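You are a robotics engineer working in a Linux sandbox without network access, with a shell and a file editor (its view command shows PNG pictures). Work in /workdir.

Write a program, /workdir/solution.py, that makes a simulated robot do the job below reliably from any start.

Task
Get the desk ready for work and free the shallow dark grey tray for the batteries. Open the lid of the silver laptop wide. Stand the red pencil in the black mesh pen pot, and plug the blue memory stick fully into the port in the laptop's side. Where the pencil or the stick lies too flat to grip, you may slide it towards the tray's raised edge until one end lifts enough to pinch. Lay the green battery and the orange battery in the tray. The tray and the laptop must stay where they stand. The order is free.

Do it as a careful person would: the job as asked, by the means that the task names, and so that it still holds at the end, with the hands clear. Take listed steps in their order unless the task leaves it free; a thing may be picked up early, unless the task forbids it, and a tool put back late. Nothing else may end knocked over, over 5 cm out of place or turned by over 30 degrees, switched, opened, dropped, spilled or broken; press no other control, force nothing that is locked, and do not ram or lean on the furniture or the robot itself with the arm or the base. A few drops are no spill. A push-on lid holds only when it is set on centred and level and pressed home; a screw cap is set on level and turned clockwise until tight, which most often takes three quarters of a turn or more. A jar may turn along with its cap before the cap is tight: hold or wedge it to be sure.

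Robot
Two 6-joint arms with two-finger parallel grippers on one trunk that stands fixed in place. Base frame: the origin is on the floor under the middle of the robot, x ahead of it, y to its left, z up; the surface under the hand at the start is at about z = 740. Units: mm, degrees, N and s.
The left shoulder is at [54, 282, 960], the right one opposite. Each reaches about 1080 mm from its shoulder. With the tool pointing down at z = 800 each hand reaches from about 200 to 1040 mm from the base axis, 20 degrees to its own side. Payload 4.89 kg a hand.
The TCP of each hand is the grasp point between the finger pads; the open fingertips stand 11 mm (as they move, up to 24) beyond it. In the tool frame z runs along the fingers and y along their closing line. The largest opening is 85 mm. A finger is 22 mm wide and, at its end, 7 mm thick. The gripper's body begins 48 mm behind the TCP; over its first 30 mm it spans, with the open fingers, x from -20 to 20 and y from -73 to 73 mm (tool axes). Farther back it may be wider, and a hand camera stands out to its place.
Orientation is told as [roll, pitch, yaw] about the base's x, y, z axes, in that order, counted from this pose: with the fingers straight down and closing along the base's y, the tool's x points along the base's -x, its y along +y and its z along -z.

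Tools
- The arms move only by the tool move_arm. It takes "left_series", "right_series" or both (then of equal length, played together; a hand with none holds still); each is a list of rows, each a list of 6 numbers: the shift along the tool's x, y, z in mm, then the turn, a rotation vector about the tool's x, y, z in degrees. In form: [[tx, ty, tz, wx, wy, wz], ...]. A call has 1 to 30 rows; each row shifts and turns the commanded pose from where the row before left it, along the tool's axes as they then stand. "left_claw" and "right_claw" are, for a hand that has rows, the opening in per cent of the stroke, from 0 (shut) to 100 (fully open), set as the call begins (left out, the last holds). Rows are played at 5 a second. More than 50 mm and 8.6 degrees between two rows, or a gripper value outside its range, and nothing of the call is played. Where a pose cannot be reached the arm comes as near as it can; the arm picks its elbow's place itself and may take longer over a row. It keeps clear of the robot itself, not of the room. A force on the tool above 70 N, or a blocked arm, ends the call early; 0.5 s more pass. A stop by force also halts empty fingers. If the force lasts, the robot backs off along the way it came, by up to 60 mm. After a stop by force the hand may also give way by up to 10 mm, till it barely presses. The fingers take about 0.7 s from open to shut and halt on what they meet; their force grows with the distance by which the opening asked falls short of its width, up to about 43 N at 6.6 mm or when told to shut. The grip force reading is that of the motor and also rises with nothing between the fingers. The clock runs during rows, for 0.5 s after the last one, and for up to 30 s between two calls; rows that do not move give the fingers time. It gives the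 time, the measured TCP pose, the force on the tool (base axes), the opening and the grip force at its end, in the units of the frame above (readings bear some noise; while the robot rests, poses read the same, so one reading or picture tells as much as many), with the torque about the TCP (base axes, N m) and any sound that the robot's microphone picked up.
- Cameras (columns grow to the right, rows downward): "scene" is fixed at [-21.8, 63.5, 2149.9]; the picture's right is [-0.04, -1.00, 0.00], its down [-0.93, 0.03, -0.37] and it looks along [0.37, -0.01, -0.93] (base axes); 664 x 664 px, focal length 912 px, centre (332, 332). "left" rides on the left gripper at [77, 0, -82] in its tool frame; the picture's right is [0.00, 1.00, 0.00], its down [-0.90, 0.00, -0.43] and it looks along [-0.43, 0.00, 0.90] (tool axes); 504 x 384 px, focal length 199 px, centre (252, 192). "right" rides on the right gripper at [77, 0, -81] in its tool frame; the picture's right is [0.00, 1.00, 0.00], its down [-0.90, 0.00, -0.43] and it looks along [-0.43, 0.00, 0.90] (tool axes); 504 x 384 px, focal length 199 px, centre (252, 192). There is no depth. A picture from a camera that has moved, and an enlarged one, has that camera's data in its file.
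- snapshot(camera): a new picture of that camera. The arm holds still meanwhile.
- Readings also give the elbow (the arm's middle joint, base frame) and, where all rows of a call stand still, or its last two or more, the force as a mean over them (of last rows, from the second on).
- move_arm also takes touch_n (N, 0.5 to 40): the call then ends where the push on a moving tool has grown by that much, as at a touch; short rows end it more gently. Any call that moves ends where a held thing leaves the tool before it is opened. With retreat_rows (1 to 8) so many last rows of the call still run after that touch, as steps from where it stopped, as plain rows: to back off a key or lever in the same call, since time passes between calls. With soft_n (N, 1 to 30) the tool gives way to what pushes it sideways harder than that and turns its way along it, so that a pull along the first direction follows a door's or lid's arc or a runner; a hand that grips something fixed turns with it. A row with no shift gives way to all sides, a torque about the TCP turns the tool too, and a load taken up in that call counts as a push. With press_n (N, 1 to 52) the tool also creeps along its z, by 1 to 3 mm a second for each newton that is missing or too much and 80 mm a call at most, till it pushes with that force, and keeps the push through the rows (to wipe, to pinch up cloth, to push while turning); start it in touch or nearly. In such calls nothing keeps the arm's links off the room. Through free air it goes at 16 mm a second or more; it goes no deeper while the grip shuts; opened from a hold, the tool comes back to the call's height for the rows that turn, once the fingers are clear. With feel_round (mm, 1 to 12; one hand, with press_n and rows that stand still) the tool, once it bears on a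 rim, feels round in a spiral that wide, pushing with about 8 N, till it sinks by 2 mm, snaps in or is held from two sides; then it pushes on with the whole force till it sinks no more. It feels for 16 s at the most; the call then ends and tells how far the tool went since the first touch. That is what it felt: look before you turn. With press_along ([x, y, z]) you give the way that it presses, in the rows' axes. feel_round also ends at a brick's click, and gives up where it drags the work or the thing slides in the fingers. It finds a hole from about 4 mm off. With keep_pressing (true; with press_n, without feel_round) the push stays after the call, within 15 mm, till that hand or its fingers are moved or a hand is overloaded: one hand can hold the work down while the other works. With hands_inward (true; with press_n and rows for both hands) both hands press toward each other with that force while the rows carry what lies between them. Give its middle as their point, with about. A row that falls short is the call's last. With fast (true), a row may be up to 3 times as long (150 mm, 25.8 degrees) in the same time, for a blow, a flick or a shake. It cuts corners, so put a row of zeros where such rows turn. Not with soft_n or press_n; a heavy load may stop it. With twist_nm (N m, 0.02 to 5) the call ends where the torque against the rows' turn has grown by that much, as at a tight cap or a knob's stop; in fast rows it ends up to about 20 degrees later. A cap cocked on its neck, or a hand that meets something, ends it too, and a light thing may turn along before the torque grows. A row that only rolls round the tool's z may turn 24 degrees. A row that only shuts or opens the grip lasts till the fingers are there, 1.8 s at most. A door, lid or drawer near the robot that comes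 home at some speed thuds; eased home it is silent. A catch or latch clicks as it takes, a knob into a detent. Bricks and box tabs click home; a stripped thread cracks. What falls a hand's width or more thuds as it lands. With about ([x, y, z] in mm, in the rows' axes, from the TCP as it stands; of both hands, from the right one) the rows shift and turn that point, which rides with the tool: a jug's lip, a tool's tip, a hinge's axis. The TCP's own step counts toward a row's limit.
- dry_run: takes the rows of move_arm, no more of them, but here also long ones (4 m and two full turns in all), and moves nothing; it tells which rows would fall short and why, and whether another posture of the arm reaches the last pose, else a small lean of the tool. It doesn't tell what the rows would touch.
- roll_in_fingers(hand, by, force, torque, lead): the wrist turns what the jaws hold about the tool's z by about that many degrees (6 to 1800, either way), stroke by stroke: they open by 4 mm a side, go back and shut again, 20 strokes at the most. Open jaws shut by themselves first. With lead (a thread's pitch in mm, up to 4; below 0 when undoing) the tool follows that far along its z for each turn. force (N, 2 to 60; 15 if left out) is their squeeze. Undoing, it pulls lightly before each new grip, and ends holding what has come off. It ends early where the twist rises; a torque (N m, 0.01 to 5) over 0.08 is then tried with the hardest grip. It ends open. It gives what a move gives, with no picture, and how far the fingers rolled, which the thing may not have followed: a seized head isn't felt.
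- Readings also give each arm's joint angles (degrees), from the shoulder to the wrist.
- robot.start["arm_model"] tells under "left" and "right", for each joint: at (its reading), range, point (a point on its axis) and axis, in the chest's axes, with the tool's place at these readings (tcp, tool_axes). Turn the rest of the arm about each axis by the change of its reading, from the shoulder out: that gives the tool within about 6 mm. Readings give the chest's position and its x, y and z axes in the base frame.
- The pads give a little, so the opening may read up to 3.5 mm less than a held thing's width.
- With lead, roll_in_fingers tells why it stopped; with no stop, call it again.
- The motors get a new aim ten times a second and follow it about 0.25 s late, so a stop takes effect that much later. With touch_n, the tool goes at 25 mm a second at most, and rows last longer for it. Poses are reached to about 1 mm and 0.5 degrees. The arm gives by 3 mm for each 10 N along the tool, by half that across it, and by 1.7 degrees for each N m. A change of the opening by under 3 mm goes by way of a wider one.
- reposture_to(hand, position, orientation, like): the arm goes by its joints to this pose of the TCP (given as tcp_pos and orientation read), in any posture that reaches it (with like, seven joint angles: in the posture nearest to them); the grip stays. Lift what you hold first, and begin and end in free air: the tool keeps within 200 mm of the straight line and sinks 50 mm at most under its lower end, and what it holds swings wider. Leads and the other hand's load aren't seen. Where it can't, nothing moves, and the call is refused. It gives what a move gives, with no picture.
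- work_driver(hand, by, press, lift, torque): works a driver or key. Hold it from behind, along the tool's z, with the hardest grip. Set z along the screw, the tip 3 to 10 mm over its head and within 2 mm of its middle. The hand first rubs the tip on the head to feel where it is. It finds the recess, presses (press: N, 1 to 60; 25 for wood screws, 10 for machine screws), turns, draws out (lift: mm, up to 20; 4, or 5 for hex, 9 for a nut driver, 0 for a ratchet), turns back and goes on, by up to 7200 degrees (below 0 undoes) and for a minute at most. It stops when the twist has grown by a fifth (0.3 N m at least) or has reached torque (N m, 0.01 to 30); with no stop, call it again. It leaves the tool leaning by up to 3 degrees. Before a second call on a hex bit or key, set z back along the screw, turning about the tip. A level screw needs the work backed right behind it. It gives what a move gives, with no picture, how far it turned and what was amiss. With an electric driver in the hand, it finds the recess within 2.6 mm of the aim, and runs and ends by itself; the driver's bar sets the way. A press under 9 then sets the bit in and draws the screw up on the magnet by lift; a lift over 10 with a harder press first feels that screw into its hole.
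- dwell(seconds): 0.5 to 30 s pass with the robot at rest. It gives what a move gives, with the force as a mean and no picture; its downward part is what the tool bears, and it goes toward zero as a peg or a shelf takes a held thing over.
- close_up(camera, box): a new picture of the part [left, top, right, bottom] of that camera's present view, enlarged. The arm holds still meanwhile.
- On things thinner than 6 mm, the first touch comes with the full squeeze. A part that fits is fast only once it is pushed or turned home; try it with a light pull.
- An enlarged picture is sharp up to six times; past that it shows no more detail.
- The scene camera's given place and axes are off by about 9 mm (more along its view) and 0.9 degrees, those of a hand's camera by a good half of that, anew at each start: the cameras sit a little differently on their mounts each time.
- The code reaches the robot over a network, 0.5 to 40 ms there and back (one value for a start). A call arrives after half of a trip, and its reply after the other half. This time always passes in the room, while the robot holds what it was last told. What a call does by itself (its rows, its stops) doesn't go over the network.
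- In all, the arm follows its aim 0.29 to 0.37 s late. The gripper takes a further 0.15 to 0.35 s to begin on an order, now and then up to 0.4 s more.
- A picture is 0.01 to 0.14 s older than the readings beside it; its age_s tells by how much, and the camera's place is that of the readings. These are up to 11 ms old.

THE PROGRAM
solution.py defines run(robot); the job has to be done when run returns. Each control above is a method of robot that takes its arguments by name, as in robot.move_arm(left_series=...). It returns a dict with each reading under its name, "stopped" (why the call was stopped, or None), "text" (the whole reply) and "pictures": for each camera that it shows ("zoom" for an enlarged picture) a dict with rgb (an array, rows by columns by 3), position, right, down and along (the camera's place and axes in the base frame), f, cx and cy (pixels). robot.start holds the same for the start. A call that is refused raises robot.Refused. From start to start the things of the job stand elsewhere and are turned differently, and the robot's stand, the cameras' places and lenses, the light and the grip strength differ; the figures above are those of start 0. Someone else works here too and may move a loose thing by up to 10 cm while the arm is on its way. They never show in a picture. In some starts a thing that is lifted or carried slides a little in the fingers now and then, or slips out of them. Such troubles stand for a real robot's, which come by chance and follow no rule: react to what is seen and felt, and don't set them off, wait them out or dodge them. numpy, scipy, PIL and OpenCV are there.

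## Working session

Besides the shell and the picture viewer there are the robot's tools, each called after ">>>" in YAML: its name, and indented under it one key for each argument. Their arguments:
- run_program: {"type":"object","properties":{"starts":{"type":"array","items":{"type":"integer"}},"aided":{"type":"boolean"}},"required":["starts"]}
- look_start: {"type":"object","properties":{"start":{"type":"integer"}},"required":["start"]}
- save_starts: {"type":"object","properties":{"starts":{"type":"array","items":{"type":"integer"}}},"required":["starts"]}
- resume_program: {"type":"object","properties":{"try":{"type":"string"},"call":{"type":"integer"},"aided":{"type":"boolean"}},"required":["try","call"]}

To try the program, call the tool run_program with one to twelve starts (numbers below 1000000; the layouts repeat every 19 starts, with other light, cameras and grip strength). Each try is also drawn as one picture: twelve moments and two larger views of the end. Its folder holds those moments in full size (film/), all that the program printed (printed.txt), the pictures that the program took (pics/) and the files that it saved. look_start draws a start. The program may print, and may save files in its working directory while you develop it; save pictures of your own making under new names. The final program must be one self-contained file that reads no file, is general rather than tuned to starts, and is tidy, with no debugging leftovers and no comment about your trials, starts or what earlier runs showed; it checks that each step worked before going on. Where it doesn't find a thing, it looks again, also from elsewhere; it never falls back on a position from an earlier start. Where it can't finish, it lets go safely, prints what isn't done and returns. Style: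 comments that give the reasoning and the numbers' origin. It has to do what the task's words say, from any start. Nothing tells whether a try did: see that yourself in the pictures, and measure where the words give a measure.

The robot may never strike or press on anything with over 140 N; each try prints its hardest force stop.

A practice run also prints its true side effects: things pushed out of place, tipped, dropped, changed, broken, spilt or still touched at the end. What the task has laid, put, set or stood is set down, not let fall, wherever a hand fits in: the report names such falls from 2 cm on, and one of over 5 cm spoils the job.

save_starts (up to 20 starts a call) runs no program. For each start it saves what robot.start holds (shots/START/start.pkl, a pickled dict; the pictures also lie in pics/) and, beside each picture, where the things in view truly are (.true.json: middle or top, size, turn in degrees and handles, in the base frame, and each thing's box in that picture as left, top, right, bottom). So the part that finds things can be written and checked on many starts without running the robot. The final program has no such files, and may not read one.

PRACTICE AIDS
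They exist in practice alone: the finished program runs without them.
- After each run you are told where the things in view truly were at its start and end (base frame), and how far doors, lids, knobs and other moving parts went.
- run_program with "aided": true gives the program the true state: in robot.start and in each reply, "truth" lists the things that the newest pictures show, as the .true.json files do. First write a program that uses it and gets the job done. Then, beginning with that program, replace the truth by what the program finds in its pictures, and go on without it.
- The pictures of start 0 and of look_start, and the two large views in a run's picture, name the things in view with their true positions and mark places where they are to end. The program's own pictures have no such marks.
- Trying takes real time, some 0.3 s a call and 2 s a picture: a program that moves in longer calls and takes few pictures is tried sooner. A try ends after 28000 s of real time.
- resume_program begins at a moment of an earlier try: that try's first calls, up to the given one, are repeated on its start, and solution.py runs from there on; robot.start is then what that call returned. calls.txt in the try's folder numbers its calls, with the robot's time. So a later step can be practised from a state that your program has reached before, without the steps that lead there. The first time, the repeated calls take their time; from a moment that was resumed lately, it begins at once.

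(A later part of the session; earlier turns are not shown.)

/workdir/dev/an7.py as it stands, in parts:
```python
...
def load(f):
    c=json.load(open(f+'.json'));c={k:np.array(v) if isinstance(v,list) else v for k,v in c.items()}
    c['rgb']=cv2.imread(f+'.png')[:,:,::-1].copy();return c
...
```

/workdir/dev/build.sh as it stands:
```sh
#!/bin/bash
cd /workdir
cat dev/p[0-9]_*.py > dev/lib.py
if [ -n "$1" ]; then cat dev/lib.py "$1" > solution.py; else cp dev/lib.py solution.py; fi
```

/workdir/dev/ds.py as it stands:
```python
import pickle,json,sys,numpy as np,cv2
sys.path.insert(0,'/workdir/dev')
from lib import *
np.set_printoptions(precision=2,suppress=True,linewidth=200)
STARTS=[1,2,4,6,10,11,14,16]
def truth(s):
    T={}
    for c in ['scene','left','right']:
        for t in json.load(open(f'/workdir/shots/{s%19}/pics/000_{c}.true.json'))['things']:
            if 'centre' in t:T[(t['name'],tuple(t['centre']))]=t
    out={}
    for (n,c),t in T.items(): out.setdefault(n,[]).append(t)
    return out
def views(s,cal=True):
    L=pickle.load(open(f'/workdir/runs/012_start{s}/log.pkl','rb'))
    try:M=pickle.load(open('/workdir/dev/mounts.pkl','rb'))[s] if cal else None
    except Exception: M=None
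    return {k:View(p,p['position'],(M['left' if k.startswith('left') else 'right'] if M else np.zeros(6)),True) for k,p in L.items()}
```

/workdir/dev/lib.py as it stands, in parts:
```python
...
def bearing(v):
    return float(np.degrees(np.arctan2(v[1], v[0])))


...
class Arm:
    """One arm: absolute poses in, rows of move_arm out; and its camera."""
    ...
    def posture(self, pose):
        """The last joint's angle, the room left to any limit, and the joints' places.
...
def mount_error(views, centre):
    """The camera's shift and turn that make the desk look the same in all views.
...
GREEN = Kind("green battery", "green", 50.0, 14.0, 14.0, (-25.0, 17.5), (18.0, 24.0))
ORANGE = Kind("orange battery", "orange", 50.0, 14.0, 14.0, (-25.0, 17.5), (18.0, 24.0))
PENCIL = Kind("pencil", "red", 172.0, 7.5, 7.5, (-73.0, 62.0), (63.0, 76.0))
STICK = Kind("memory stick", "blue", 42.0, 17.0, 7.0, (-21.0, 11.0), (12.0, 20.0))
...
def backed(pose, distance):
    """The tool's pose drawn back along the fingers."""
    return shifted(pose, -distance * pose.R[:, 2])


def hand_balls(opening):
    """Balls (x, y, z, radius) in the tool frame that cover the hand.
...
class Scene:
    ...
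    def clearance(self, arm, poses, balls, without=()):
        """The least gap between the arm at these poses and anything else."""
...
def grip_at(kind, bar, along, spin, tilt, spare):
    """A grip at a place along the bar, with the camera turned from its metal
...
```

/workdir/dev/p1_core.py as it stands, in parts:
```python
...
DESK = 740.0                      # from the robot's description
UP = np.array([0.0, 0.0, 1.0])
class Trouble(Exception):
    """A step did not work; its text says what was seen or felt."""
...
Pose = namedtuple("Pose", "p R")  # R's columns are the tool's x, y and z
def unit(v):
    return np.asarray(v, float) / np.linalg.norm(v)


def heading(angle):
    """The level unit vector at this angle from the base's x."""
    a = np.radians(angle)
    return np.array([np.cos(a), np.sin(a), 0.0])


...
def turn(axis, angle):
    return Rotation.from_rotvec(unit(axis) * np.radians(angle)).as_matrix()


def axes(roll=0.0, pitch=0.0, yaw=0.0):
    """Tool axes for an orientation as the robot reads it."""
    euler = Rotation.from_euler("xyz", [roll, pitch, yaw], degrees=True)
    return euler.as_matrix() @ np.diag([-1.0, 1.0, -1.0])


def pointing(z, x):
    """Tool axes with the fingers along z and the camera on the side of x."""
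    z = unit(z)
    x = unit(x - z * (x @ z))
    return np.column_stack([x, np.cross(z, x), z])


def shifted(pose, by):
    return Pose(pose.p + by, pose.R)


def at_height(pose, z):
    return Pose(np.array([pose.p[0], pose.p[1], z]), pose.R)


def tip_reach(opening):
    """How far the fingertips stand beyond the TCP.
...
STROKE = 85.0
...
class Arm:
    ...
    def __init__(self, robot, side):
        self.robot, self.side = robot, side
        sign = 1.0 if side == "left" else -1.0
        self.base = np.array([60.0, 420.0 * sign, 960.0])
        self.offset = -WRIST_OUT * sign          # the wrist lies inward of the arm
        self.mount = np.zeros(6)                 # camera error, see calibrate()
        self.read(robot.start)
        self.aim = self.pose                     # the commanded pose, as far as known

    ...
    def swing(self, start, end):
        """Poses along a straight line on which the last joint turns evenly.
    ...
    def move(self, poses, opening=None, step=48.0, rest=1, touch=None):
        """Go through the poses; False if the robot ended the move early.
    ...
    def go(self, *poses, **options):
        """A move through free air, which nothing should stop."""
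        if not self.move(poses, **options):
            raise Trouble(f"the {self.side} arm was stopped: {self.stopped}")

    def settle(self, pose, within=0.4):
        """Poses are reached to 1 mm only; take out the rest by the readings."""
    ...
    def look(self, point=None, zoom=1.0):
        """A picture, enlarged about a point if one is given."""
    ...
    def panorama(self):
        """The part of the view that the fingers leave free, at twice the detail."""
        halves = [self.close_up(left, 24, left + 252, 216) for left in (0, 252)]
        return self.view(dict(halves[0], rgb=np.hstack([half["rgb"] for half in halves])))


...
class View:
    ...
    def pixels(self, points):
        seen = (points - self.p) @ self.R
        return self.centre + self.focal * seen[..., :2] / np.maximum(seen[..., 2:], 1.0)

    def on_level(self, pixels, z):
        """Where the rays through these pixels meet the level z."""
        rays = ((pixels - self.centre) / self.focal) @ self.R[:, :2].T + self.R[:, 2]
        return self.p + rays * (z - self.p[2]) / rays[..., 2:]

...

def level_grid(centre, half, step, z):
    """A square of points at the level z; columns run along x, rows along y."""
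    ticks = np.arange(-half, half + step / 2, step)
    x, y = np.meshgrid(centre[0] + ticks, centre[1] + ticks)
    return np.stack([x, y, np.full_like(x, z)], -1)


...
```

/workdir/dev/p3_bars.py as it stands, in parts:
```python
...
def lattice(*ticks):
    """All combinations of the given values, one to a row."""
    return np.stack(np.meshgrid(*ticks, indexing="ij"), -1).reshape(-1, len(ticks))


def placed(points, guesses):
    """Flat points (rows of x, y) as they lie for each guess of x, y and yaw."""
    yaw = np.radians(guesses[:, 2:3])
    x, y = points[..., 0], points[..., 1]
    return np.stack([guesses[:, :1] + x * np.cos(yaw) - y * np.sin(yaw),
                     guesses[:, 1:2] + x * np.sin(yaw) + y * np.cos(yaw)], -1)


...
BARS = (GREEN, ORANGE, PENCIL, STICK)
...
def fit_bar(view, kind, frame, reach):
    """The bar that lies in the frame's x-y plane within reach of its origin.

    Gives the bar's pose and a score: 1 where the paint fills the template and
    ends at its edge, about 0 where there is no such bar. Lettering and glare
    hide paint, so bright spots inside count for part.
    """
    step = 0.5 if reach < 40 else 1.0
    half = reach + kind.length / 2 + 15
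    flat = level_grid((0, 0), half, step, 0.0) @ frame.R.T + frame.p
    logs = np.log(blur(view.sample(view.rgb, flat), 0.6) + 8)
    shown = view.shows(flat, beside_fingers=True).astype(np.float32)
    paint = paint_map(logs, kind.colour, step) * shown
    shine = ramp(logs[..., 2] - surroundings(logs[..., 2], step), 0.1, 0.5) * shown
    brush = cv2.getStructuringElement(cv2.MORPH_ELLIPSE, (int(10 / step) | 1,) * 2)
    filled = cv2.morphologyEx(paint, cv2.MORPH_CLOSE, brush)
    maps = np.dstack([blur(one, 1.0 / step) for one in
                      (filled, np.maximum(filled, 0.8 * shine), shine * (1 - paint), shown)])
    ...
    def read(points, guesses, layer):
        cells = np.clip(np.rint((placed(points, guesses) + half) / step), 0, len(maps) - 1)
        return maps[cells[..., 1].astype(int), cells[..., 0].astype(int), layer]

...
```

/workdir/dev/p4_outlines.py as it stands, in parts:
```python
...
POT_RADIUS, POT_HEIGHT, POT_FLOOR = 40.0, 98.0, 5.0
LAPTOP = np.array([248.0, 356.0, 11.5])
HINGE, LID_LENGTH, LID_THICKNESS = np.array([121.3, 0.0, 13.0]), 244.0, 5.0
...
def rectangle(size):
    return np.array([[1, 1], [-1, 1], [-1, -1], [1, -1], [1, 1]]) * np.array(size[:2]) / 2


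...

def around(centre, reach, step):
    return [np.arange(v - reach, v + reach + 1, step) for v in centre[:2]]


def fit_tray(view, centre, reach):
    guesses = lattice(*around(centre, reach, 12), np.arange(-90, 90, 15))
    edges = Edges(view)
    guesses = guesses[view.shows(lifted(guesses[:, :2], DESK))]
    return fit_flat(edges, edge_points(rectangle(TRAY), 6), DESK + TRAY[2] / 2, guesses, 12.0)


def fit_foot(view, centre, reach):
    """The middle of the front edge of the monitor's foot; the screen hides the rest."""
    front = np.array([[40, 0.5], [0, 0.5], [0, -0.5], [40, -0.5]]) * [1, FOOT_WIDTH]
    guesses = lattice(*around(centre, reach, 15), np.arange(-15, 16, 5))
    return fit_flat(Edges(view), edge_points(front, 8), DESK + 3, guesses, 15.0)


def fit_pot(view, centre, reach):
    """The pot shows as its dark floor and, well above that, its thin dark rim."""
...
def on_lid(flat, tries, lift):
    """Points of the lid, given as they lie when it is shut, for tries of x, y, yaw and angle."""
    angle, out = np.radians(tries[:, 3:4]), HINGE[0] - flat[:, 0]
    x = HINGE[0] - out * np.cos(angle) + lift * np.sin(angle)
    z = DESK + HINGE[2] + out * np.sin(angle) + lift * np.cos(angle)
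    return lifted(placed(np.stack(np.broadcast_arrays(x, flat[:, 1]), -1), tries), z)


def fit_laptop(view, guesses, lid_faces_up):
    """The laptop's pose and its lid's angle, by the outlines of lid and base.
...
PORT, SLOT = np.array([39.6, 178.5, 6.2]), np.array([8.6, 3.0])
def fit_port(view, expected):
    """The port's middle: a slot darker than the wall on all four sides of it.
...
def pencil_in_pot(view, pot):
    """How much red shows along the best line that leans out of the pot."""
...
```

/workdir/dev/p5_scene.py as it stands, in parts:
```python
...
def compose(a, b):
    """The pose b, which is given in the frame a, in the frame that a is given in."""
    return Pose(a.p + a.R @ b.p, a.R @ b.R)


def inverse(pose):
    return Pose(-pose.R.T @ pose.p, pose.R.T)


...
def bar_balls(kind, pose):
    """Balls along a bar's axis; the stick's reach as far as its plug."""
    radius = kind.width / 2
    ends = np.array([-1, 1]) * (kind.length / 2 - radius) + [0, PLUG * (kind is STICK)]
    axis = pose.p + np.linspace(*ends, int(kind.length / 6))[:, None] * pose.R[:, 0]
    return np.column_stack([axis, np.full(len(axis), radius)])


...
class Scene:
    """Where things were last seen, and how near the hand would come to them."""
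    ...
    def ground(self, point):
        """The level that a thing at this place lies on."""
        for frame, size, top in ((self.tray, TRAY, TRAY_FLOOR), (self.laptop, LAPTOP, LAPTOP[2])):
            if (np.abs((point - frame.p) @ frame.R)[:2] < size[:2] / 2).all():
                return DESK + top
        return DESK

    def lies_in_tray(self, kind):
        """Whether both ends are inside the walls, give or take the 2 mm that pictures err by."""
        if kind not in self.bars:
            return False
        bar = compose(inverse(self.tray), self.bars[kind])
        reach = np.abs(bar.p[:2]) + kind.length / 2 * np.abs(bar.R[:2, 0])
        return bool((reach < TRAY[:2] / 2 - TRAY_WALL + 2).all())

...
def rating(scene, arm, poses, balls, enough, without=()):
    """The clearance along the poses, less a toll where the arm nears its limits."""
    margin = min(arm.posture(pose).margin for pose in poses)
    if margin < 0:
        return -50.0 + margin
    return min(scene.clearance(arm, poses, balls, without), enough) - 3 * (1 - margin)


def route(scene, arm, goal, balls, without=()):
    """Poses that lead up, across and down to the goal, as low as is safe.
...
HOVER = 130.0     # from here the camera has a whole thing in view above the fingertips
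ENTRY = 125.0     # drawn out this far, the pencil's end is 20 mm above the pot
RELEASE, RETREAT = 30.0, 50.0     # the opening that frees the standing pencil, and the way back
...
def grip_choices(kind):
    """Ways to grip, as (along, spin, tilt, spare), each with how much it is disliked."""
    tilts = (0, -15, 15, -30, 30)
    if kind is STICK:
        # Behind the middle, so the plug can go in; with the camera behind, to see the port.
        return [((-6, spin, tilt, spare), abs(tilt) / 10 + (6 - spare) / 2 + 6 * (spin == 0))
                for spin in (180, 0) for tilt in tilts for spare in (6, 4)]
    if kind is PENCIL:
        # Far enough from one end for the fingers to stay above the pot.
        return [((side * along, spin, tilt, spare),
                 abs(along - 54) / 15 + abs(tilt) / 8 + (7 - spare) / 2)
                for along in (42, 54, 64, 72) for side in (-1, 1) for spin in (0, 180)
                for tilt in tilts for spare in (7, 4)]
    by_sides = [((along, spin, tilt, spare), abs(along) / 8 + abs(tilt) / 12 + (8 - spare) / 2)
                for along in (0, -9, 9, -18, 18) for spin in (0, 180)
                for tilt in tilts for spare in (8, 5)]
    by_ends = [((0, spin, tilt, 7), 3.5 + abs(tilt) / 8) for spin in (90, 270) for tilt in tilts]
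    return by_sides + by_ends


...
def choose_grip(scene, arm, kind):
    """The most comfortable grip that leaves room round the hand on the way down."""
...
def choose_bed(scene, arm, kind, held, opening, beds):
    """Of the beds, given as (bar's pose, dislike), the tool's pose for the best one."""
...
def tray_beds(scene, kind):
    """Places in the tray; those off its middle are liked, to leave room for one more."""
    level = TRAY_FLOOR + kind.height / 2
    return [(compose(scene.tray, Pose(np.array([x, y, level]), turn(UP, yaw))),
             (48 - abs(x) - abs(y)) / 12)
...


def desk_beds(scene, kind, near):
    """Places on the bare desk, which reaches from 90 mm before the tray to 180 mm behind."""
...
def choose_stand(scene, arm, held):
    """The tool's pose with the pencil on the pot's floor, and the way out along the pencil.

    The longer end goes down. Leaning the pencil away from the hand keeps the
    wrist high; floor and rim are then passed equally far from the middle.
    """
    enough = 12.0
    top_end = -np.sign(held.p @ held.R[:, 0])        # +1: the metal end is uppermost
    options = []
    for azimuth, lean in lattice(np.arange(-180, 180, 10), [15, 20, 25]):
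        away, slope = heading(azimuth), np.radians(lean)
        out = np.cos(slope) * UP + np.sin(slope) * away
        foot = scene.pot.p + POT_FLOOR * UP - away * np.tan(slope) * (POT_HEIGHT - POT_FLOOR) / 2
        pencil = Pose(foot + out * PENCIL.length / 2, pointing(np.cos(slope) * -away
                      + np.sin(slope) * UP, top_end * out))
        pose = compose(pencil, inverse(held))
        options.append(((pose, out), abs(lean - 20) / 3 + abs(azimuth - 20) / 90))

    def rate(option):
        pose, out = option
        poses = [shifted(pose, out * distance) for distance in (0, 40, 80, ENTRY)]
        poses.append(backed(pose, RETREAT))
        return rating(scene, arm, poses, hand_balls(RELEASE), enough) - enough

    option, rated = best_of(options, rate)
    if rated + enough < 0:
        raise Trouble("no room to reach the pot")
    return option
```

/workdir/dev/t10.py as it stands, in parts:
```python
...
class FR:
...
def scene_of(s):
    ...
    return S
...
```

```bash
cd /workdir/dev && cat > t11.py <<'E'
from t10 import *
for s in (6,17,18,11):
    st=pickle.load(open(f'/workdir/shots/{s}/start.pkl','rb'));r=FR(st);L,R=Arm(r,'left'),Arm(r,'right');S=scene_of(s)
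    kind=STICK if s==11 else PENCIL;A=L if s==11 else R
    print(s,S.pot.p-S.tray.p,S.bars[kind].p-S.tray.p,bearing(S.bars[kind].R[:,0]))
    for k in (GREEN,ORANGE):S.bars.pop(k)
    for along in ((-6,) if s==11 else (-72,-64,-54,-42,-30,0,30,42,54,64,72)):
        o=[]
        for spin in (0,180):
            for tilt in (-30,-15,0,15,30):
                g=grip_at(kind,S.bars[kind],along,spin,tilt,5)
                o.append(f"{S.clearance(A,[backed(g.pose,d) for d in (0,12,30,60)],hand_balls(g.opening),[kind]):3.0f}/{A.posture(g.pose).margin:4.1f}")
        print(f'{along:4d}',*o)
E
python t11.py
```

```text
6 [  62. -207.    0.] [  19. -114.    4.] 147.0
 -72 -19/ 1.0 -30/ 1.0 -37/ 1.0 -36/ 1.0 -35/ 1.0 -35/ 0.6 -36/ 0.8 -37/ 1.0 -30/ 1.0 -19/ 1.0
 -64 -12/ 1.0 -23/ 1.0 -35/ 1.0 -37/ 1.0 -38/ 1.0 -38/ 0.6 -37/ 0.8 -35/ 1.0 -23/ 1.0 -12/ 1.0
 -54  -3/ 1.0 -13/ 1.0 -28/ 1.0 -38/ 1.0 -38/ 1.0 -38/ 0.6 -38/ 0.8 -28/ 1.0 -13/ 1.0  -3/ 1.0
 -42   8/ 1.0  -2/ 1.0 -17/ 1.0 -29/ 1.0 -41/ 1.0 -41/ 0.6 -29/ 0.9 -17/ 1.0  -2/ 1.0   8/ 1.0
 -30  17/ 1.0  10/ 1.0  -5/ 1.0 -21/ 1.0 -35/ 1.0 -35/ 0.6 -21/ 0.9  -5/ 1.0  10/ 1.0  17/ 1.0
   0  20/ 1.0  23/ 1.0  23/ 1.0   0/ 1.0 -17/ 1.0 -17/ 0.7 -14/ 1.0  -6/ 1.0  16/ 1.0  20/ 1.0
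  30  11/ 1.0  12/ 1.0  11/ 1.0   9/ 1.0   1/ 1.0 -18/ 0.8 -18/ 1.0  -0/ 1.0  12/ 1.0  11/ 1.0
  42   6/ 1.0   5/ 1.0   4/ 1.0   3/ 1.0   4/ 1.0 -18/ 0.8 -15/ 1.0   4/ 1.0   5/ 1.0   6/ 1.0
  54   0/ 1.0  -1/ 1.0  -2/ 1.0  -1/ 1.0   1/ 1.0 -18/ 0.8  -9/ 1.0  -2/ 1.0  -1/ 1.0   0/ 1.0
  64  -1/ 1.0  -2/ 1.0  -2/ 1.0  -1/ 1.0  -2/ 1.0 -17/ 0.9  -4/ 1.0  -2/ 1.0  -2/ 1.0  -1/ 1.0
  72  -2/ 1.0  -2/ 1.0  -2/ 1.0  -2/ 1.0  -2/ 1.0 -15/ 0.9  -2/ 1.0  -2/ 1.0  -2/ 1.0  -2/ 1.0
17 [ 127. -160.    0.] [ 56. -84.   4.] 95.0
 -72 -19/ 1.0 -30/ 1.0 -32/ 1.0 -33/ 1.0 -30/ 1.0 -30/ 1.0 -33/ 1.0 -32/ 1.0 -30/ 1.0 -19/ 1.0
 -64 -12/ 1.0 -25/ 1.0 -34/ 1.0 -34/ 1.0 -31/ 1.0 -31/ 1.0 -34/ 1.0 -34/ 1.0 -25/ 1.0 -12/ 1.0
 -54  -3/ 1.0 -17/ 1.0 -29/ 1.0 -34/ 1.0 -34/ 1.0 -34/ 1.0 -34/ 1.0 -29/ 1.0 -17/ 1.0  -3/ 1.0
 -42   7/ 1.0  -5/ 1.0 -22/ 1.0 -30/ 1.0 -36/ 1.0 -36/ 1.0 -30/ 1.0 -22/ 1.0  -5/ 1.0   7/ 1.0
 -30  18/ 1.0   7/ 1.0 -12/ 1.0 -26/ 1.0 -39/ 1.0 -39/ 1.0 -26/ 1.0 -12/ 1.0   7/ 1.0  18/ 1.0
   0   8/ 1.0   8/ 1.0   7/ 1.0  -4/ 1.0 -20/ 1.0 -20/ 1.0  -4/ 1.0  -0/ 1.0   8/ 1.0   8/ 1.0
  30  -0/ 1.0  -1/ 1.0  -1/ 1.0  -1/ 1.0  -2/ 1.0  -7/ 1.0  -9/ 1.0  -1/ 1.0  -1/ 1.0  -0/ 1.0
  42  -1/ 1.0  -2/ 1.0  -2/ 1.0  -2/ 1.0  -1/ 1.0  -9/ 1.0  -7/ 1.0  -2/ 1.0  -2/ 1.0  -1/ 1.0
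  54  -2/ 1.0  -2/ 1.0  -2/ 1.0  -2/ 1.0  -2/ 1.0  -9/ 1.0  -3/ 1.0  -2/ 1.0  -2/ 1.0  -2/ 1.0
  64  -2/ 1.0  -2/ 1.0  -2/ 1.0  -2/ 1.0  -2/ 1.0  -9/ 1.0  -2/ 1.0  -2/ 1.0  -2/ 1.0  -2/ 1.0
  72  -2/ 1.0  -2/ 1.0  -2/ 1.0  -2/ 1.0  -2/ 1.0  -7/ 1.0  -2/ 1.0  -2/ 1.0  -2/ 1.0  -2/ 1.0
18 [ 138. -150.    0.] [-33. 118.   4.] -33.0
 -72   4/ 1.0   4/ 1.0   4/ 1.0   4/ 1.0   4/ 1.0   4/ 1.0   4/ 1.0   4/ 1.0   4/ 1.0   4/ 1.0
 -64   4/ 1.0   4/ 1.0   5/ 1.0   4/ 1.0   4/ 1.0   4/ 1.0   4/ 1.0   5/ 1.0   4/ 1.0   4/ 1.0
 -54   4/ 1.0   4/ 1.0   4/ 1.0   4/ 1.0   4/ 1.0   4/ 1.0   4/ 1.0   4/ 1.0   4/ 1.0   4/ 1.0
 -42   5/ 1.0   6/ 1.0   8/ 1.0   8/ 1.0   7/ 1.0   7/ 1.0   8/ 1.0   8/ 1.0   6/ 1.0   5/ 1.0
 -30  13/ 1.0  14/ 1.0  15/ 1.0  14/ 1.0  11/ 1.0  11/ 1.0  14/ 1.0  15/ 1.0  14/ 1.0  13/ 1.0
   0  22/ 1.0  26/ 1.0  28/ 1.0  25/ 1.0  21/ 1.0  21/ 1.0  25/ 1.0  28/ 1.0  26/ 1.0  22/ 1.0
  30  13/ 1.0  15/ 1.0  15/ 1.0  13/ 1.0  13/ 1.0  13/ 1.0  13/ 1.0  15/ 1.0  15/ 1.0  13/ 1.0
  42   9/ 1.0   9/ 1.0   8/ 1.0   7/ 1.0   7/ 1.0   7/ 1.0   7/ 1.0   8/ 1.0   9/ 1.0   9/ 1.0
  54   4/ 1.0   3/ 1.0   2/ 1.0   0/ 1.0   2/ 1.0   2/ 1.0   0/ 1.0   2/ 1.0   3/ 1.0   4/ 1.0
  64  -1/ 1.0  -2/ 1.0  -1/ 1.0  -2/ 1.0  -1/ 1.0  -1/ 1.0  -2/ 1.0  -1/ 1.0  -2/ 1.0  -1/ 1.0
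  72  -1/ 1.0  -1/ 1.0  -2/ 1.0  -1/ 1.0  -2/ 1.0  -2/ 1.0  -1/ 1.0  -2/ 1.0  -1/ 1.0  -1/ 1.0
11 [103. -44.   0.] [  0. -21.   7.] 89.99999999999999
  -6   7/ 1.0  -5/ 1.0  -9/ 1.0  -9/ 1.0  -8/ 1.0  -8/ 0.8  -9/ 1.0  -9/ 1.0  -5/ 1.0   7/ 1.0
```

```bash
cd /workdir/dev && df -h /workdir | tail -1 && python - <<'E'
s=open('p5_scene.py').read()
s=s.replace('''        # Far enough from one end for the fingers to stay above the pot.
        return [((side * along, spin, tilt, spare),
                 abs(along - 54) / 15 + abs(tilt) / 8 + (7 - spare) / 2)
                for along in (42, 54, 64, 72) for side in (-1, 1) for spin in (0, 180)
                for tilt in tilts for spare in (7, 4)]
''','''        # Near one end and not pointing at it, for the hand to stay above the pot.
        # Any other grip serves only to lay the pencil where there is more room.
        def awkward(along, spin, tilt):
            return abs(along) < 40 or along * tilt * (-1 if spin else 1) > 0
        return [((along, spin, tilt, spare), abs(abs(along) - 54) / 15 + abs(tilt) / 8
                 + (7 - spare) / 2 + 5 * awkward(along, spin, tilt))
                for along in (0, -22, 22, -44, 44, -54, 54, -64, 64, -72, 72)
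                for spin in (0, 180) for tilt in tilts for spare in (7, 4)]
''')
s=s.replace('''        return [((-6, spin, tilt, spare), abs(tilt) / 10 + (6 - spare) / 2 + 6 * (spin == 0))
''','''        # Any other grip serves only to lay the stick where there is more room.
        return [((-6, spin, tilt, spare),
                 abs(tilt) / 10 + (6 - spare) / 2 + 6 * (spin == 0 or tilt != 0))
''')
s=s.replace("- 3 * (1 - margin)","- 6 * max(0.6 - margin, 0)")
s=s.replace('''    top_end = -np.sign(held.p @ held.R[:, 0])        # +1: the metal end is uppermost
''','''    top_end = -np.copysign(1, held.p @ held.R[:, 0])        # +1: the metal end is uppermost
''')
s=s.replace('''    if rated + enough < 0:
        raise Trouble("no room to reach the pot")''','''    if rated + enough < 4:
        raise Trouble("held like this, the pencil does not reach the pot's floor")''')
open('p5_scene.py','w').write(s)

s=open('p1_core.py').read()
s=s.replace('''    """A square of points at the level z; columns run along x, rows along y."""
    ticks = np.arange(-half, half + step / 2, step)
    x, y = np.meshgrid(centre[0] + ticks, centre[1] + ticks)
''','''    """A rectangle of points at the level z; columns run along x, rows along y."""
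    x, y = np.meshgrid(*around(centre, half, step))
''')
s=s.replace('''def level_grid(''','''def around(centre, reach, step):
    """Ticks along x and along y; reach is one number, or one for each."""
    return [np.arange(middle - half, middle + half + step / 2, step)
            for middle, half in zip(centre, np.broadcast_to(reach, 2))]


def level_grid(''')
s=s.replace('''        self.read(robot.start)
''','''        self.holds, self.held = None, None       # a Kind, and its pose in the tool frame
        self.read(robot.start)
''')
s=s.replace("see calibrate()","see mount_error()")
open('p1_core.py','w').write(s)

s=open('p4_outlines.py').read()
s=s.replace('''def around(centre, reach, step):
    return [np.arange(v - reach, v + reach + 1, step) for v in centre[:2]]


''','')
open('p4_outlines.py','w').write(s)

s=open('p3_bars.py').read()
s=s.replace('''    step = 0.5 if reach < 40 else 1.0
    half = reach + kind.length / 2 + 15
''','''    step = 0.5 if np.max(reach) < 40 else 1.0
    half = np.broadcast_to(reach, 2) + kind.length / 2 + 15
''')
s=s.replace('''        cells = np.clip(np.rint((placed(points, guesses) + half) / step), 0, len(maps) - 1)
''','''        cells = np.rint(np.clip(placed(points, guesses) + half, 0, 2 * half - step) / step)
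''')
open('p3_bars.py','w').write(s)
E
cat > p6_work.py <<'E'


# ----------------------------------------------------------------- the work

SURE, LIKELY = 0.55, 0.3     # scores: things in plain view reach 0.55 to 0.9, look-alikes 0.35
LID_AIM, LID_WIDE = 112.0, 105.0     # a few degrees more and the lid would reach the monitor
TOUCH = 3.0                  # N; ten times the force reading's noise
CARRY = 25.0                 # mm a row with a thing in hand: if it slips, it doesn't roll far

# Places to look from, as (x, y from the tray; height; yaw). The first of each
# arm takes in its whole side of the desk; the rest see round what may be in the way.
VANTAGES = {
    "right": [(20, -70, 1220, 0), (70, -260, 1060, 0), (70, 60, 1060, 0),
              (90, -130, 1040, 90), (-20, -130, 1040, -90)],
    "left": [(10, 350, 1220, 0), (20, 540, 1060, 0), (-20, 200, 1060, 0)],
}
# To calibrate, likewise: far and near, and at both ends of a base line, tell
# the camera's shift from its turn. Fingertips at 890 clear all that is on the desk.
CALIBRATION = [(10, -70, 1160, 0), (-50, -70, 900, 0), (-80, -70, 920, 90),
               (80, -70, 920, 90), (80, -70, 920, -90), (-80, -70, 920, -90)]


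class Work:
    """The five jobs, and the looking, fetching and laying down that they share."""

    def __init__(self, robot):
        self.left, self.right = Arm(robot, "left"), Arm(robot, "right")
        self.scene = Scene()
        self.plugged = False
        self.jobs = {
            "open the laptop's lid": (self.open_lid, lambda: self.scene.lid >= LID_WIDE),
            "plug in the memory stick": (self.plug_in, lambda: self.plugged),
            "lay the green battery in the tray":
                (lambda: self.lay_in_tray(GREEN), lambda: self.scene.lies_in_tray(GREEN)),
            "lay the orange battery in the tray":
                (lambda: self.lay_in_tray(ORANGE), lambda: self.scene.lies_in_tray(ORANGE)),
            "stand the pencil in the pot": (self.stand_pencil, lambda: self.scene.pencil_stands),
        }

    def undone(self):
        return [name for name, (_, done) in self.jobs.items() if not done()]

    # ------------------------------------------------------------- moving

    def travel(self, arm, goal, opening=None, without=()):
        balls = hand_balls(arm.opening if opening is None else max(opening, arm.opening))
        if arm.holds:
            balls = np.vstack([balls, bar_balls(arm.holds, arm.held)])
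        if self.scene.foot is None:      # nothing is known yet, and all poses are high up
            poses = arm.swing(arm.aim, goal)
        else:
            poses = route(self.scene, arm, goal, balls, without)
        arm.go(*poses, opening=opening, step=CARRY if arm.holds else 48.0, rest=2)

    def park(self, arm):
        """High up before its own shoulder, an arm is out of the other's way."""
        rest = Pose(np.array([400.0, 1.1 * arm.base[1], 1230.0]), axes())
        if np.linalg.norm(arm.aim.p - rest.p) > 5:
            self.travel(arm, rest, opening=STROKE)

    def take_turn(self, arm):
        self.park(self.left if arm is self.right else self.right)

    def look_from(self, arm, place):
        x, y, z, yaw = place
        self.travel(arm, at_height(Pose(self.scene.tray.p + [x, y, 0], axes(yaw=yaw)), z), STROKE)

    def feel(self, arm, pose, way, before, beyond):
        """Creep along the way through the pose; how far past it something was touched."""
        arm.go(shifted(pose, -before * way))
        if arm.move([shifted(pose, beyond * way)], step=1.2, touch=TOUCH):
            return None
        self.check_hold(arm)
        return float((arm.pose.p - pose.p) @ way)

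    # ------------------------------------------------------------ looking

    def get_bearings(self):
        """Find the tray, calibrate both cameras beside it, then find what stays put."""
        scene = self.scene
        self.park(self.left)
        for y in (-190.0, -400.0, 50.0):
            self.travel(self.right, Pose(np.array([450.0, y, 1200.0]), axes()))
            scene.tray, score = fit_tray(self.right.panorama(), (450, y), (250, 350))
            if score >= SURE:
                break
        else:
            raise Trouble("the tray was not found")
        for arm in (self.left, self.right):
            self.take_turn(arm)
            views = []
            for place in CALIBRATION:
                self.look_from(arm, place)
                views.append(arm.look())
            arm.mount = mount_error(views, scene.tray.p + [10, -70, 0])
            if arm is self.left:
                self.find_laptop()
        for place in VANTAGES["right"]:
            self.look_from(self.right, place)
            view = self.right.panorama()
            self.note_tray(view)
            foot, score = fit_foot(view, scene.tray.p + [250, 0, 0], 140)
            if score >= LIKELY:
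                scene.foot = foot
                return
        raise Trouble("the monitor's foot was not found")

    def find_laptop(self):
        """The laptop with its lid low, anywhere before the left arm."""
        for place in VANTAGES["left"]:
            self.look_from(self.left, place)
            guesses = lattice(*around(self.left.pose.p, 144, 24), np.arange(-30, 31, 7.5),
                              [10, 25, 40])
            laptop, lid, score = fit_laptop(self.left.panorama(), guesses, lid_faces_up=True)
            if score >= 0.45:
                self.scene.laptop, self.scene.lid = laptop, lid
                return
        raise Trouble("the laptop was not found")

    def note_laptop(self):
        """The laptop's place, and the lid's angle whatever it has become."""
        scene, arm = self.scene, self.left
        self.take_turn(arm)
        self.travel(arm, compose(scene.laptop, Pose(np.array([-70.0, 0, 440]), axes(pitch=-12))),
                    STROKE)
        view = arm.look()
        known = [*around(scene.laptop.p, 8, 8), [bearing(scene.laptop.R[:, 0])]]
        fits = [fit_laptop(view, lattice(*known, angles), faces_up) for angles, faces_up in
                ((np.arange(5, 45, 3), True), (np.arange(45, 131, 3), False))]
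        laptop, lid, score = max(fits, key=lambda fit: fit[2])
        if score < LIKELY:
            raise Trouble("the laptop could not be made out")
        scene.laptop, scene.lid = laptop, lid

    def note_tray(self, view):
        tray, score = fit_tray(view, self.scene.tray.p, 24)
        if score >= 0.7:
            self.scene.tray = tray

    def note_pot(self, view, centre, reach):
        pot, score = fit_pot(view, centre, reach)
        if score >= SURE:
            self.scene.pot = pot
        return score >= SURE

    def locate(self, view, kind, centre, reach):
        """A bar's pose and score; where it lies on something, it is that much nearer."""
        level = DESK + kind.height / 2
        bar, score = fit_bar(view, kind, Pose(np.array([*centre[:2], level]), np.eye(3)), reach)
        level += self.scene.ground(bar.p) - DESK
        return Pose(view.on_level(view.pixels(bar.p), level), bar.R), score

    def survey(self, *wanted):
        """Note where everything is; look from elsewhere till the wanted things are seen."""
        scene, scores = self.scene, {}
        loose = [kind for kind in BARS if not (kind is STICK and self.plugged)]
        for kind in wanted:
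            scene.bars.pop(kind, None)
        pot_seen = False
        for arm in (self.right, self.left):
            for place in VANTAGES[arm.side]:
                self.take_turn(arm)
                self.look_from(arm, place)
                view = self.hide_lid(arm.panorama())
                centre = np.array([scene.tray.p[0] + 50, arm.pose.p[1]])
                pot_seen = pot_seen or self.note_pot(view, centre, (240, 360))
                for kind in loose:
                    if scores.get(kind, 0) < SURE:
                        bar, score = self.locate(view, kind, centre, (200, 330))
                        if score > scores.get(kind, LIKELY if kind in wanted else 0.45):
                            scene.bars[kind], scores[kind] = bar, score
                if pot_seen and all(scores.get(kind, 0) >= SURE for kind in wanted):
                    return
        for kind in wanted:
            if kind not in scene.bars:
                raise Trouble(f"the {kind.name} was not found")

    def hide_lid(self, view):
        """What the laptop's screen shows must not be taken for a thing."""
        laptop = self.scene.laptop
        known = np.array([[*laptop.p[:2], bearing(laptop.R[:, 0]), self.scene.lid]])
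        corners = on_lid(rectangle(LAPTOP), known, 0.0)[0]
        if ((corners - view.p) @ view.R[:, 2] > 30).all():
            cv2.fillConvexPoly(view.rgb, view.pixels(corners).astype(np.int32), (90, 90, 90))
        return view

    def look_closely(self, arm, kind):
        """Measure a bar and its neighbours from just above it."""
        scene = self.scene
        below = arm.pose.p + (HOVER + 20) * arm.pose.R[:, 2]
        view = self.hide_lid(arm.look(below, zoom=2.2))
        self.note_tray(view)
        for other in list(scene.bars):
            bar, score = self.locate(view, other, below, 110)
            if other is kind and score < 0.4:
                raise Trouble(f"the {kind.name} is no longer where it was seen")
            if other is kind or score >= SURE:
                scene.bars[other] = bar
        bar, score = self.locate(view, kind, scene.bars[kind].p, 10)
        if score >= 0.4:
            scene.bars[kind] = bar

    def note_held(self, arm, view=None):
        """Follow a slide along the pads by the picture; gives the bar's pose as seen."""
        expected = compose(arm.pose, arm.held)
        view = view or arm.look(expected.p, zoom=1.0 if arm.holds is PENCIL else 3.0)
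        seen, score = fit_bar(view, arm.holds, expected, 30)
        if score < LIKELY:
            return None
        slide = unit(np.cross(arm.pose.R[:, 1], expected.R[:, 2]))
        slide *= slide @ (seen.p - expected.p)
        arm.held = shifted(arm.held, arm.pose.R.T @ slide)
        return seen

    # ------------------------------------------------ fetching and laying

    def check_hold(self, arm):
        """Shut fingers read under 3 mm; the thinnest thing reads 4 or more."""
        if arm.holds and arm.opening < 3.0:
            kind, arm.holds = arm.holds, None
            raise Trouble(f"the {kind.name} slipped out of the fingers")

    def pick(self, arm, kind):
        """Take a bar that a survey has found, and lift it by 25 mm."""
        scene = self.scene
        self.take_turn(arm)
        grip = choose_grip(scene, arm, kind)
        for _ in range(3):
            self.travel(arm, backed(grip.pose, HOVER), grip.opening)
            self.look_closely(arm, kind)
            grip, before = choose_grip(scene, arm, kind), grip
            if (np.linalg.norm(grip.pose.p - before.pose.p) < 15
                    and np.trace(before.pose.R.T @ grip.pose.R) > 2.9):
                break
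        else:
            self.travel(arm, backed(grip.pose, HOVER), grip.opening)
        arm.go(backed(grip.pose, HOVER), backed(grip.pose, 30), opening=grip.opening, rest=2)

        # A last look, since it may have been moved while the hand came down.
        bar, way = scene.bars[kind], grip.pose.R[:, 2]
        tips = grip.pose.p + 20 * way
        seen, score = self.locate(arm.look(tips, 1.5 if kind is PENCIL else 3.0), kind, bar.p, 20)
        off = (tips - seen.p) @ seen.R
        if score < 0.25 or abs(off[1]) > 4 or np.linalg.norm(seen.p - bar.p) > 15:
            raise Trouble(f"the {kind.name} is no longer where it was seen")

        # Open fingers are shorter than shut ones, so they touch the ground farther on.
        spare = 1.0 / -way[2] + tip_reach(grip.width) - tip_reach(grip.opening)
        depth = self.feel(arm, backed(grip.pose, -spare), way, before=9, beyond=5)
        if depth is not None and depth < -4.5:
            raise Trouble(f"a finger came down on something beside the {kind.name}")
        pose = backed(grip.pose, -(depth or 0.0))
        arm.settle(pose)
        arm.grip(0)
        if not grip.width - 4.5 < arm.opening < grip.width + 2.5:
            width = arm.opening
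            arm.grip(grip.opening)
            raise Trouble(f"the fingers shut to {width:.0f} mm on the {kind.name}")
        held = compose(inverse(grip.pose), scene.bars.pop(kind))
        held.p[1] = 0.0                  # the fingers have centred it
        arm.holds, arm.held = kind, shifted(held, -arm.pose.R.T @ way * ((arm.pose.p - pose.p) @ way))
        arm.go(backed(pose, 25), step=10)
        self.check_hold(arm)

    def lay(self, arm, beds):
        """Lower the held bar onto the best of the beds till it touches, and let go."""
        scene, kind = self.scene, arm.holds
        opening = arm.opening + 10
        pose = choose_bed(scene, arm, kind, arm.held, opening, beds)
        self.travel(arm, backed(pose, 25))
        bed = compose(pose, arm.held)
        self.note_held(arm)              # it may have slid on the way
        pose = compose(bed, inverse(arm.held))
        arm.go(backed(pose, 25))
        if self.feel(arm, pose, pose.R[:, 2], before=14, beyond=9) is None:
            raise Trouble(f"the {kind.name} touched nothing where it should lie")
        arm.holds = None
        scene.bars[kind] = bed
        arm.grip(opening)
        arm.go(backed(arm.aim, 50))

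    def recover(self, arm):
        """After trouble: draw back, and lay what is held on the desk."""
        if arm.opening < 3.0:
            arm.holds = None
        if arm.aim.p[2] < DESK + 60:
            arm.go(shifted(arm.aim, UP * 40))
        if arm.holds:
            near = arm.pose.p if arm.holds is not STICK else self.scene.tray.p + [0, 120, 0]
            self.lay(arm, desk_beds(self.scene, arm.holds, np.array([*near[:2], DESK])))

    # ----------------------------------------------------------- the jobs

    def open_lid(self):
        """Shut fingers reach under the lid's edge and push it along its arc.

        They point 35 degrees down and 35 to the left, with the camera below,
        so that the hand stays clear of the lid from the first to the last.
        """
        scene, arm = self.scene, self.right
        self.take_turn(arm)
        R = pointing(turn(UP, 35) @ turn([0, 1, 0], 35) @ heading(0), -UP)

        def under(radius, angle):
            tips = HINGE + turn([0, 1, 0], angle) @ [-radius, -30.0, 0.0]
            return compose(scene.laptop, Pose(tips - tip_reach(0) * R[:, 2], R))

        entry = max(scene.lid - 7.5, 8.0)        # 30 mm below the lid
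        self.travel(arm, under(295, entry), opening=0)
        if arm.move([under(225, entry)], touch=5.0):
            # The hinge takes 5 to 7 N; more than 12 means that the lid has met something.
            arm.move([under(225, angle) for angle in np.linspace(entry, LID_AIM, 20)], touch=12.0)
        arm.go(shifted(arm.aim, -70 * scene.laptop.R[:, 0]))
        scene.lid = max(scene.lid, LID_AIM)      # assumed, to steer clear of it, till seen
        self.note_laptop()
        if scene.lid < LID_WIDE:
            raise Trouble(f"the lid stands at {scene.lid:.0f} degrees")

    def lay_in_tray(self, kind):
        self.survey(kind)
        if not self.scene.lies_in_tray(kind):
            self.pick(self.right, kind)
            self.lay(self.right, tray_beds(self.scene, kind))
            self.survey(kind)

    def plug_in(self):
        """Carry the stick to the port; lay it down there and grip anew if it sits badly."""
        scene, arm = self.scene, self.left
        self.survey(STICK)
        port = compose(scene.laptop, Pose(PORT, turn(UP, -90)))     # its x points into the port
        # Bare desk before the port; behind it lie the laptop's lead and other things.
        beds = [(compose(port, Pose(np.array([-out, -ahead, STICK.height / 2 - PORT[2]]),
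                                    np.eye(3))), out / 20) for out in (50, 60) for ahead in (60,)]
        for _ in range(3):
            self.pick(arm, STICK)
            upright = arm.held.R[0, 0] < -0.99           # level, with the camera behind
            if upright and self.push_home(arm, port):
                return
            self.lay(arm, beds)
        raise Trouble("the stick did not snap into the port")

    def push_home(self, arm, port):
        """Line the held stick up by the picture and push till the port snaps shut on it."""
        way, across = port.R[:, 0], port.R[:, 1]

        def seated():
            return compose(shifted(port, -way * STICK.length / 2), inverse(arm.held))

        def withdrawn():
            """With the port in view. 7 mm up, the fingers pass over what lies behind."""
            return shifted(seated(), 7 * UP - 20 * way)

        self.travel(arm, withdrawn())
        for higher in (0.0, 1.2, -1.2):
            for _ in range(2):
                arm.settle(withdrawn())
                view = arm.look(port.p - 22 * way + 5 * UP, zoom=4.5)
                before = arm.held
                stick = self.note_held(arm, view)
                slot, contrast = fit_port(view, compose(port, Pose(np.zeros(3), turn(UP, 90))))
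                if stick is None or contrast < 0.15:
                    return False
                # Stick and slot are in one picture, so the camera's error cancels.
                bias = (stick.p - compose(arm.pose, arm.held).p) @ across
                port, change = Pose(slot - bias * across, port.R), slot - bias * across - port.p
                print("   port", np.round(change @ port.R, 1), "bias", round(bias, 1), "slid",
                      np.round(arm.held.p - before.p, 1), "c", round(contrast, 2))
                if abs(change @ across) < 2:
                    break
            goal = shifted(seated(), higher * UP)
            arm.go(shifted(goal, 7 * UP - 10 * way), step=5)
            arm.settle(shifted(goal, -10 * way))
            arm.move([shifted(goal, 5 * way)], step=0.8, touch=7.0)
            snapped = "snap" in arm.text
            self.check_hold(arm)
            print("   push", higher, np.round((arm.pose.p - goal.p) @ port.R, 1), snapped)
            if snapped:
                break
            arm.go(shifted(arm.aim, -10 * way), step=3)
            arm.go(shifted(arm.aim, 7 * UP))
        else:
            return False
        arm.holds = None
        arm.grip(arm.opening + 9)
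        arm.go(backed(arm.aim, 45), step=15, rest=2)
        seen, score = self.locate(arm.look(port.p - 20 * way, zoom=4.0), STICK, port.p - 20 * way, 15)
        gap = (port.p - seen.p) @ way - STICK.length / 2
        print("   gap", round(gap, 1), round(score, 2))
        if score < LIKELY or gap > 3.5:
            raise Trouble("the stick did not stay in the port")
        self.plugged = True
        return True

    def stand_pencil(self):
        """Slide the pencil into the pot along its own length till it bears on the floor."""
        scene, arm = self.scene, self.right
        self.survey(PENCIL)
        self.pick(arm, PENCIL)
        self.note_held(arm)
        pose, out = choose_stand(scene, arm, arm.held)
        self.travel(arm, shifted(pose, ENTRY * out))
        if not arm.move([shifted(pose, 25 * out)], step=5, touch=TOUCH):
            arm.go(shifted(pose, ENTRY * out), step=CARRY)
            raise Trouble("the pencil met something on its way into the pot")
        depth = self.feel(arm, pose, -out, before=25, beyond=14)
        print("   depth", depth)
        if depth is None:
            arm.go(shifted(pose, ENTRY * out), step=CARRY)
            raise Trouble("the pencil did not reach the pot's floor")
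        arm.holds = None
        arm.grip(RELEASE)
        arm.go(backed(arm.aim, RETREAT))
        arm.go(shifted(arm.aim, 60 * UP))
        scene.pencil_stands = True               # assumed, to steer clear of it, till seen
        self.note_pencil()

    def note_pencil(self):
        """Whether the pencil shows above the pot's rim, from one side or another."""
        scene, arm = self.scene, self.right
        for place in VANTAGES["right"]:
            self.look_from(arm, place)
            view = arm.look(scene.pot.p + POT_HEIGHT * UP, zoom=2.5)
            self.note_pot(view, scene.pot.p, 110)
            red = pencil_in_pot(view, scene.pot)
            print("   red", round(red, 2))
            if red > 0.6:
                return
        scene.pencil_stands = False
        raise Trouble("the pencil is not in the pot")


def run(robot):
    work = Work(robot)
    try:
        work.get_bearings()
    except Trouble as trouble:
        print(f"Nothing is done: {trouble}.")
        return
    # A job that has failed twice waits for the others, which may be in its way.
    failures = dict.fromkeys(work.jobs, 0)
    while todo := [name for name in work.undone() if failures[name] < 6]:
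        name = min(todo, key=lambda name: failures[name] // 2)
        try:
            work.jobs[name][0]()
        except Trouble as trouble:
            print(f"Trying to {name}: {trouble}.")
            for arm in (work.left, work.right):
                work.recover(arm)
        failures[name] += name in work.undone()
    for arm in (work.left, work.right):
        work.park(arm)
    print("Not done: " + "; ".join(work.undone()) + "." if work.undone() else "All done.")
E
cat > hook.py <<'E'


# ---- development hooks (not part of the final program)
import pickle as _pk, traceback as _tb, time as _time
_LOG=[];_VIEWS={}
def _wrap(name):
    f=globals()[name]
    def g(view,*a,**k):
        r=f(view,*a,**k)
        vs=view if isinstance(view,list) else [view]
        for v in vs:
            if not hasattr(v,'_id'):
                v._id=len(_VIEWS);_VIEWS[v._id]=dict(png=cv2.imencode('.png',v.rgb.astype('u1'))[1].tobytes(),f=v.focal,c=v.centre,given=tuple(v.given),p=v.p,R=v.R)
        plain=lambda x:tuple(plain(y) for y in x) if isinstance(x,tuple) else x
        who=[fr.name for fr in _tb.extract_stack()[:-1] if fr.filename==_tb.extract_stack()[-1].filename][-3:]
        _LOG.append(dict(f=name,views=[v._id for v in vs],args=plain(tuple(a)),kw=k,res=plain(r),who=who,t=_T[0]))
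        return r
    globals()[name]=g
for _n in ('fit_bar','fit_tray','fit_pot','fit_foot','fit_laptop','fit_port','pencil_in_pot','mount_error'):_wrap(_n)
_T=[0.];_MOVES=[]
_read=Arm.read
def _rd(self,reply):
    _read(self,reply);_T[0]=reply['time']
    extra=[l for l in reply['text'].split('\n') if l.startswith('heard')]
    who=[fr.name for fr in _tb.extract_stack()[:-2] if fr.filename==_tb.extract_stack()[-1].filename][-4:]
    _MOVES.append(dict(t=reply['time'],side=self.side,p=self.pose.p,R=self.pose.R,w=self.opening,F=self.force,stop=self.stopped,heard=extra,who=who))
    if extra or (self.stopped and 'touch' not in self.stopped):print('  ',reply['time'],self.side,who[-3:],self.stopped,extra)
Arm.read=_rd
_run=run
def run(robot):
    try:_run(robot)
    finally:
        print('time',_T[0]);_pk.dump(dict(log=_LOG,views=_VIEWS,moves=_MOVES),open('log.pkl','wb'))
E
./build.sh dev/hook.py && python t10.py | cut -c1-230 | sed -n '1p;5p;7,8p;12p;17,19p'
```

```text
/dev/vda        252G  1.7G   80G   3% /
0 m al  -6 w17/29 t 0 c 12 m1.0 -1 | g al  -3 w14/30 t15 c 90 m0.9 >0,-32,-0 | o al   0 w14/30 t 0 c 32 m1.0 >0,32,180 | p al  54 w8/22 t 0 c 53 m1.0 >az-110 l20 cam1 m1.0 c28 1.0
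4 m al  -6 w17/29 t 0 c  9 m1.0 -1 | g al   0 w14/30 t 0 c 45 m1.0 >0,-32,0 | o al   5 w14/30 t30 c 57 m0.5 >0,32,180 | p al -54 w8/22 t 0 c 52 m1.0 >az120 l20 cam1 m1.0 c28 1.4
6 m al  -6 w17/29 t 0 c 12 m1.0 -1 | g al  -3 w14/30 t15 c 49 m0.6 >0,-32,0 | o al   4 w14/30 t30 c 11 m1.0 >0,32,-180 | p al  22 w8/22 t 0 c 14 m1.0 | held like this, the pencil does not reach the pot's floor 1.9
7 m al  -6 w17/29 t 0 c 12 m1.0 -1 | g al   3 w14/30 t15 c 55 m0.7 >0,-32,180 | o al   0 w14/30 t 0 c 76 m1.0 >0,32,180 | p al  54 w8/22 t 0 c 22 m1.0 >az20 l20 cam-1 m1.0 c28 0.7
11 m al -11 w17/29 t30 c  7 m1.0 -1 | g al   0 w14/30 t 0 c 87 m1.0 >0,-32,180 | o al   0 w14/30 t 0 c 53 m1.0 >0,32,180 | p al  54 w8/22 t 0 c 87 m1.0 >az20 l20 cam-1 m1.0 c28 0.7
16 m al  -6 w17/29 t 0 c 12 m1.0 -1 | g al  -3 w14/30 t15 c 12 m1.0 >0,-32,180 | o al   0 w14/30 t 0 c 10 m0.1 >0,32,0 | p al  54 w8/22 t 0 c 75 m0.6 >az100 l20 cam1 m0.8 c28 1.5
17 m al  -6 w17/29 t 0 c 12 m1.0 -1 | g al   0 w14/30 t 0 c 67 m1.0 >0,-32,180 | o al   0 w14/30 t 0 c 38 m1.0 >0,32,0 | p al -25 w8/22 t15 c 15 m1.0 | held like this, the pencil does not reach the pot's floor 2.4
18 m al  -6 w17/29 t 0 c 12 m1.0 -1 | g al   0 w14/30 t 0 c 52 m1.0 >0,-32,180 | o al   0 w14/30 t 0 c 81 m1.0 >0,32,0 | p al  44 w8/16 t 0 c  8 m1.0 >az20 l20 cam-1 m1.0 c18 1.1
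```

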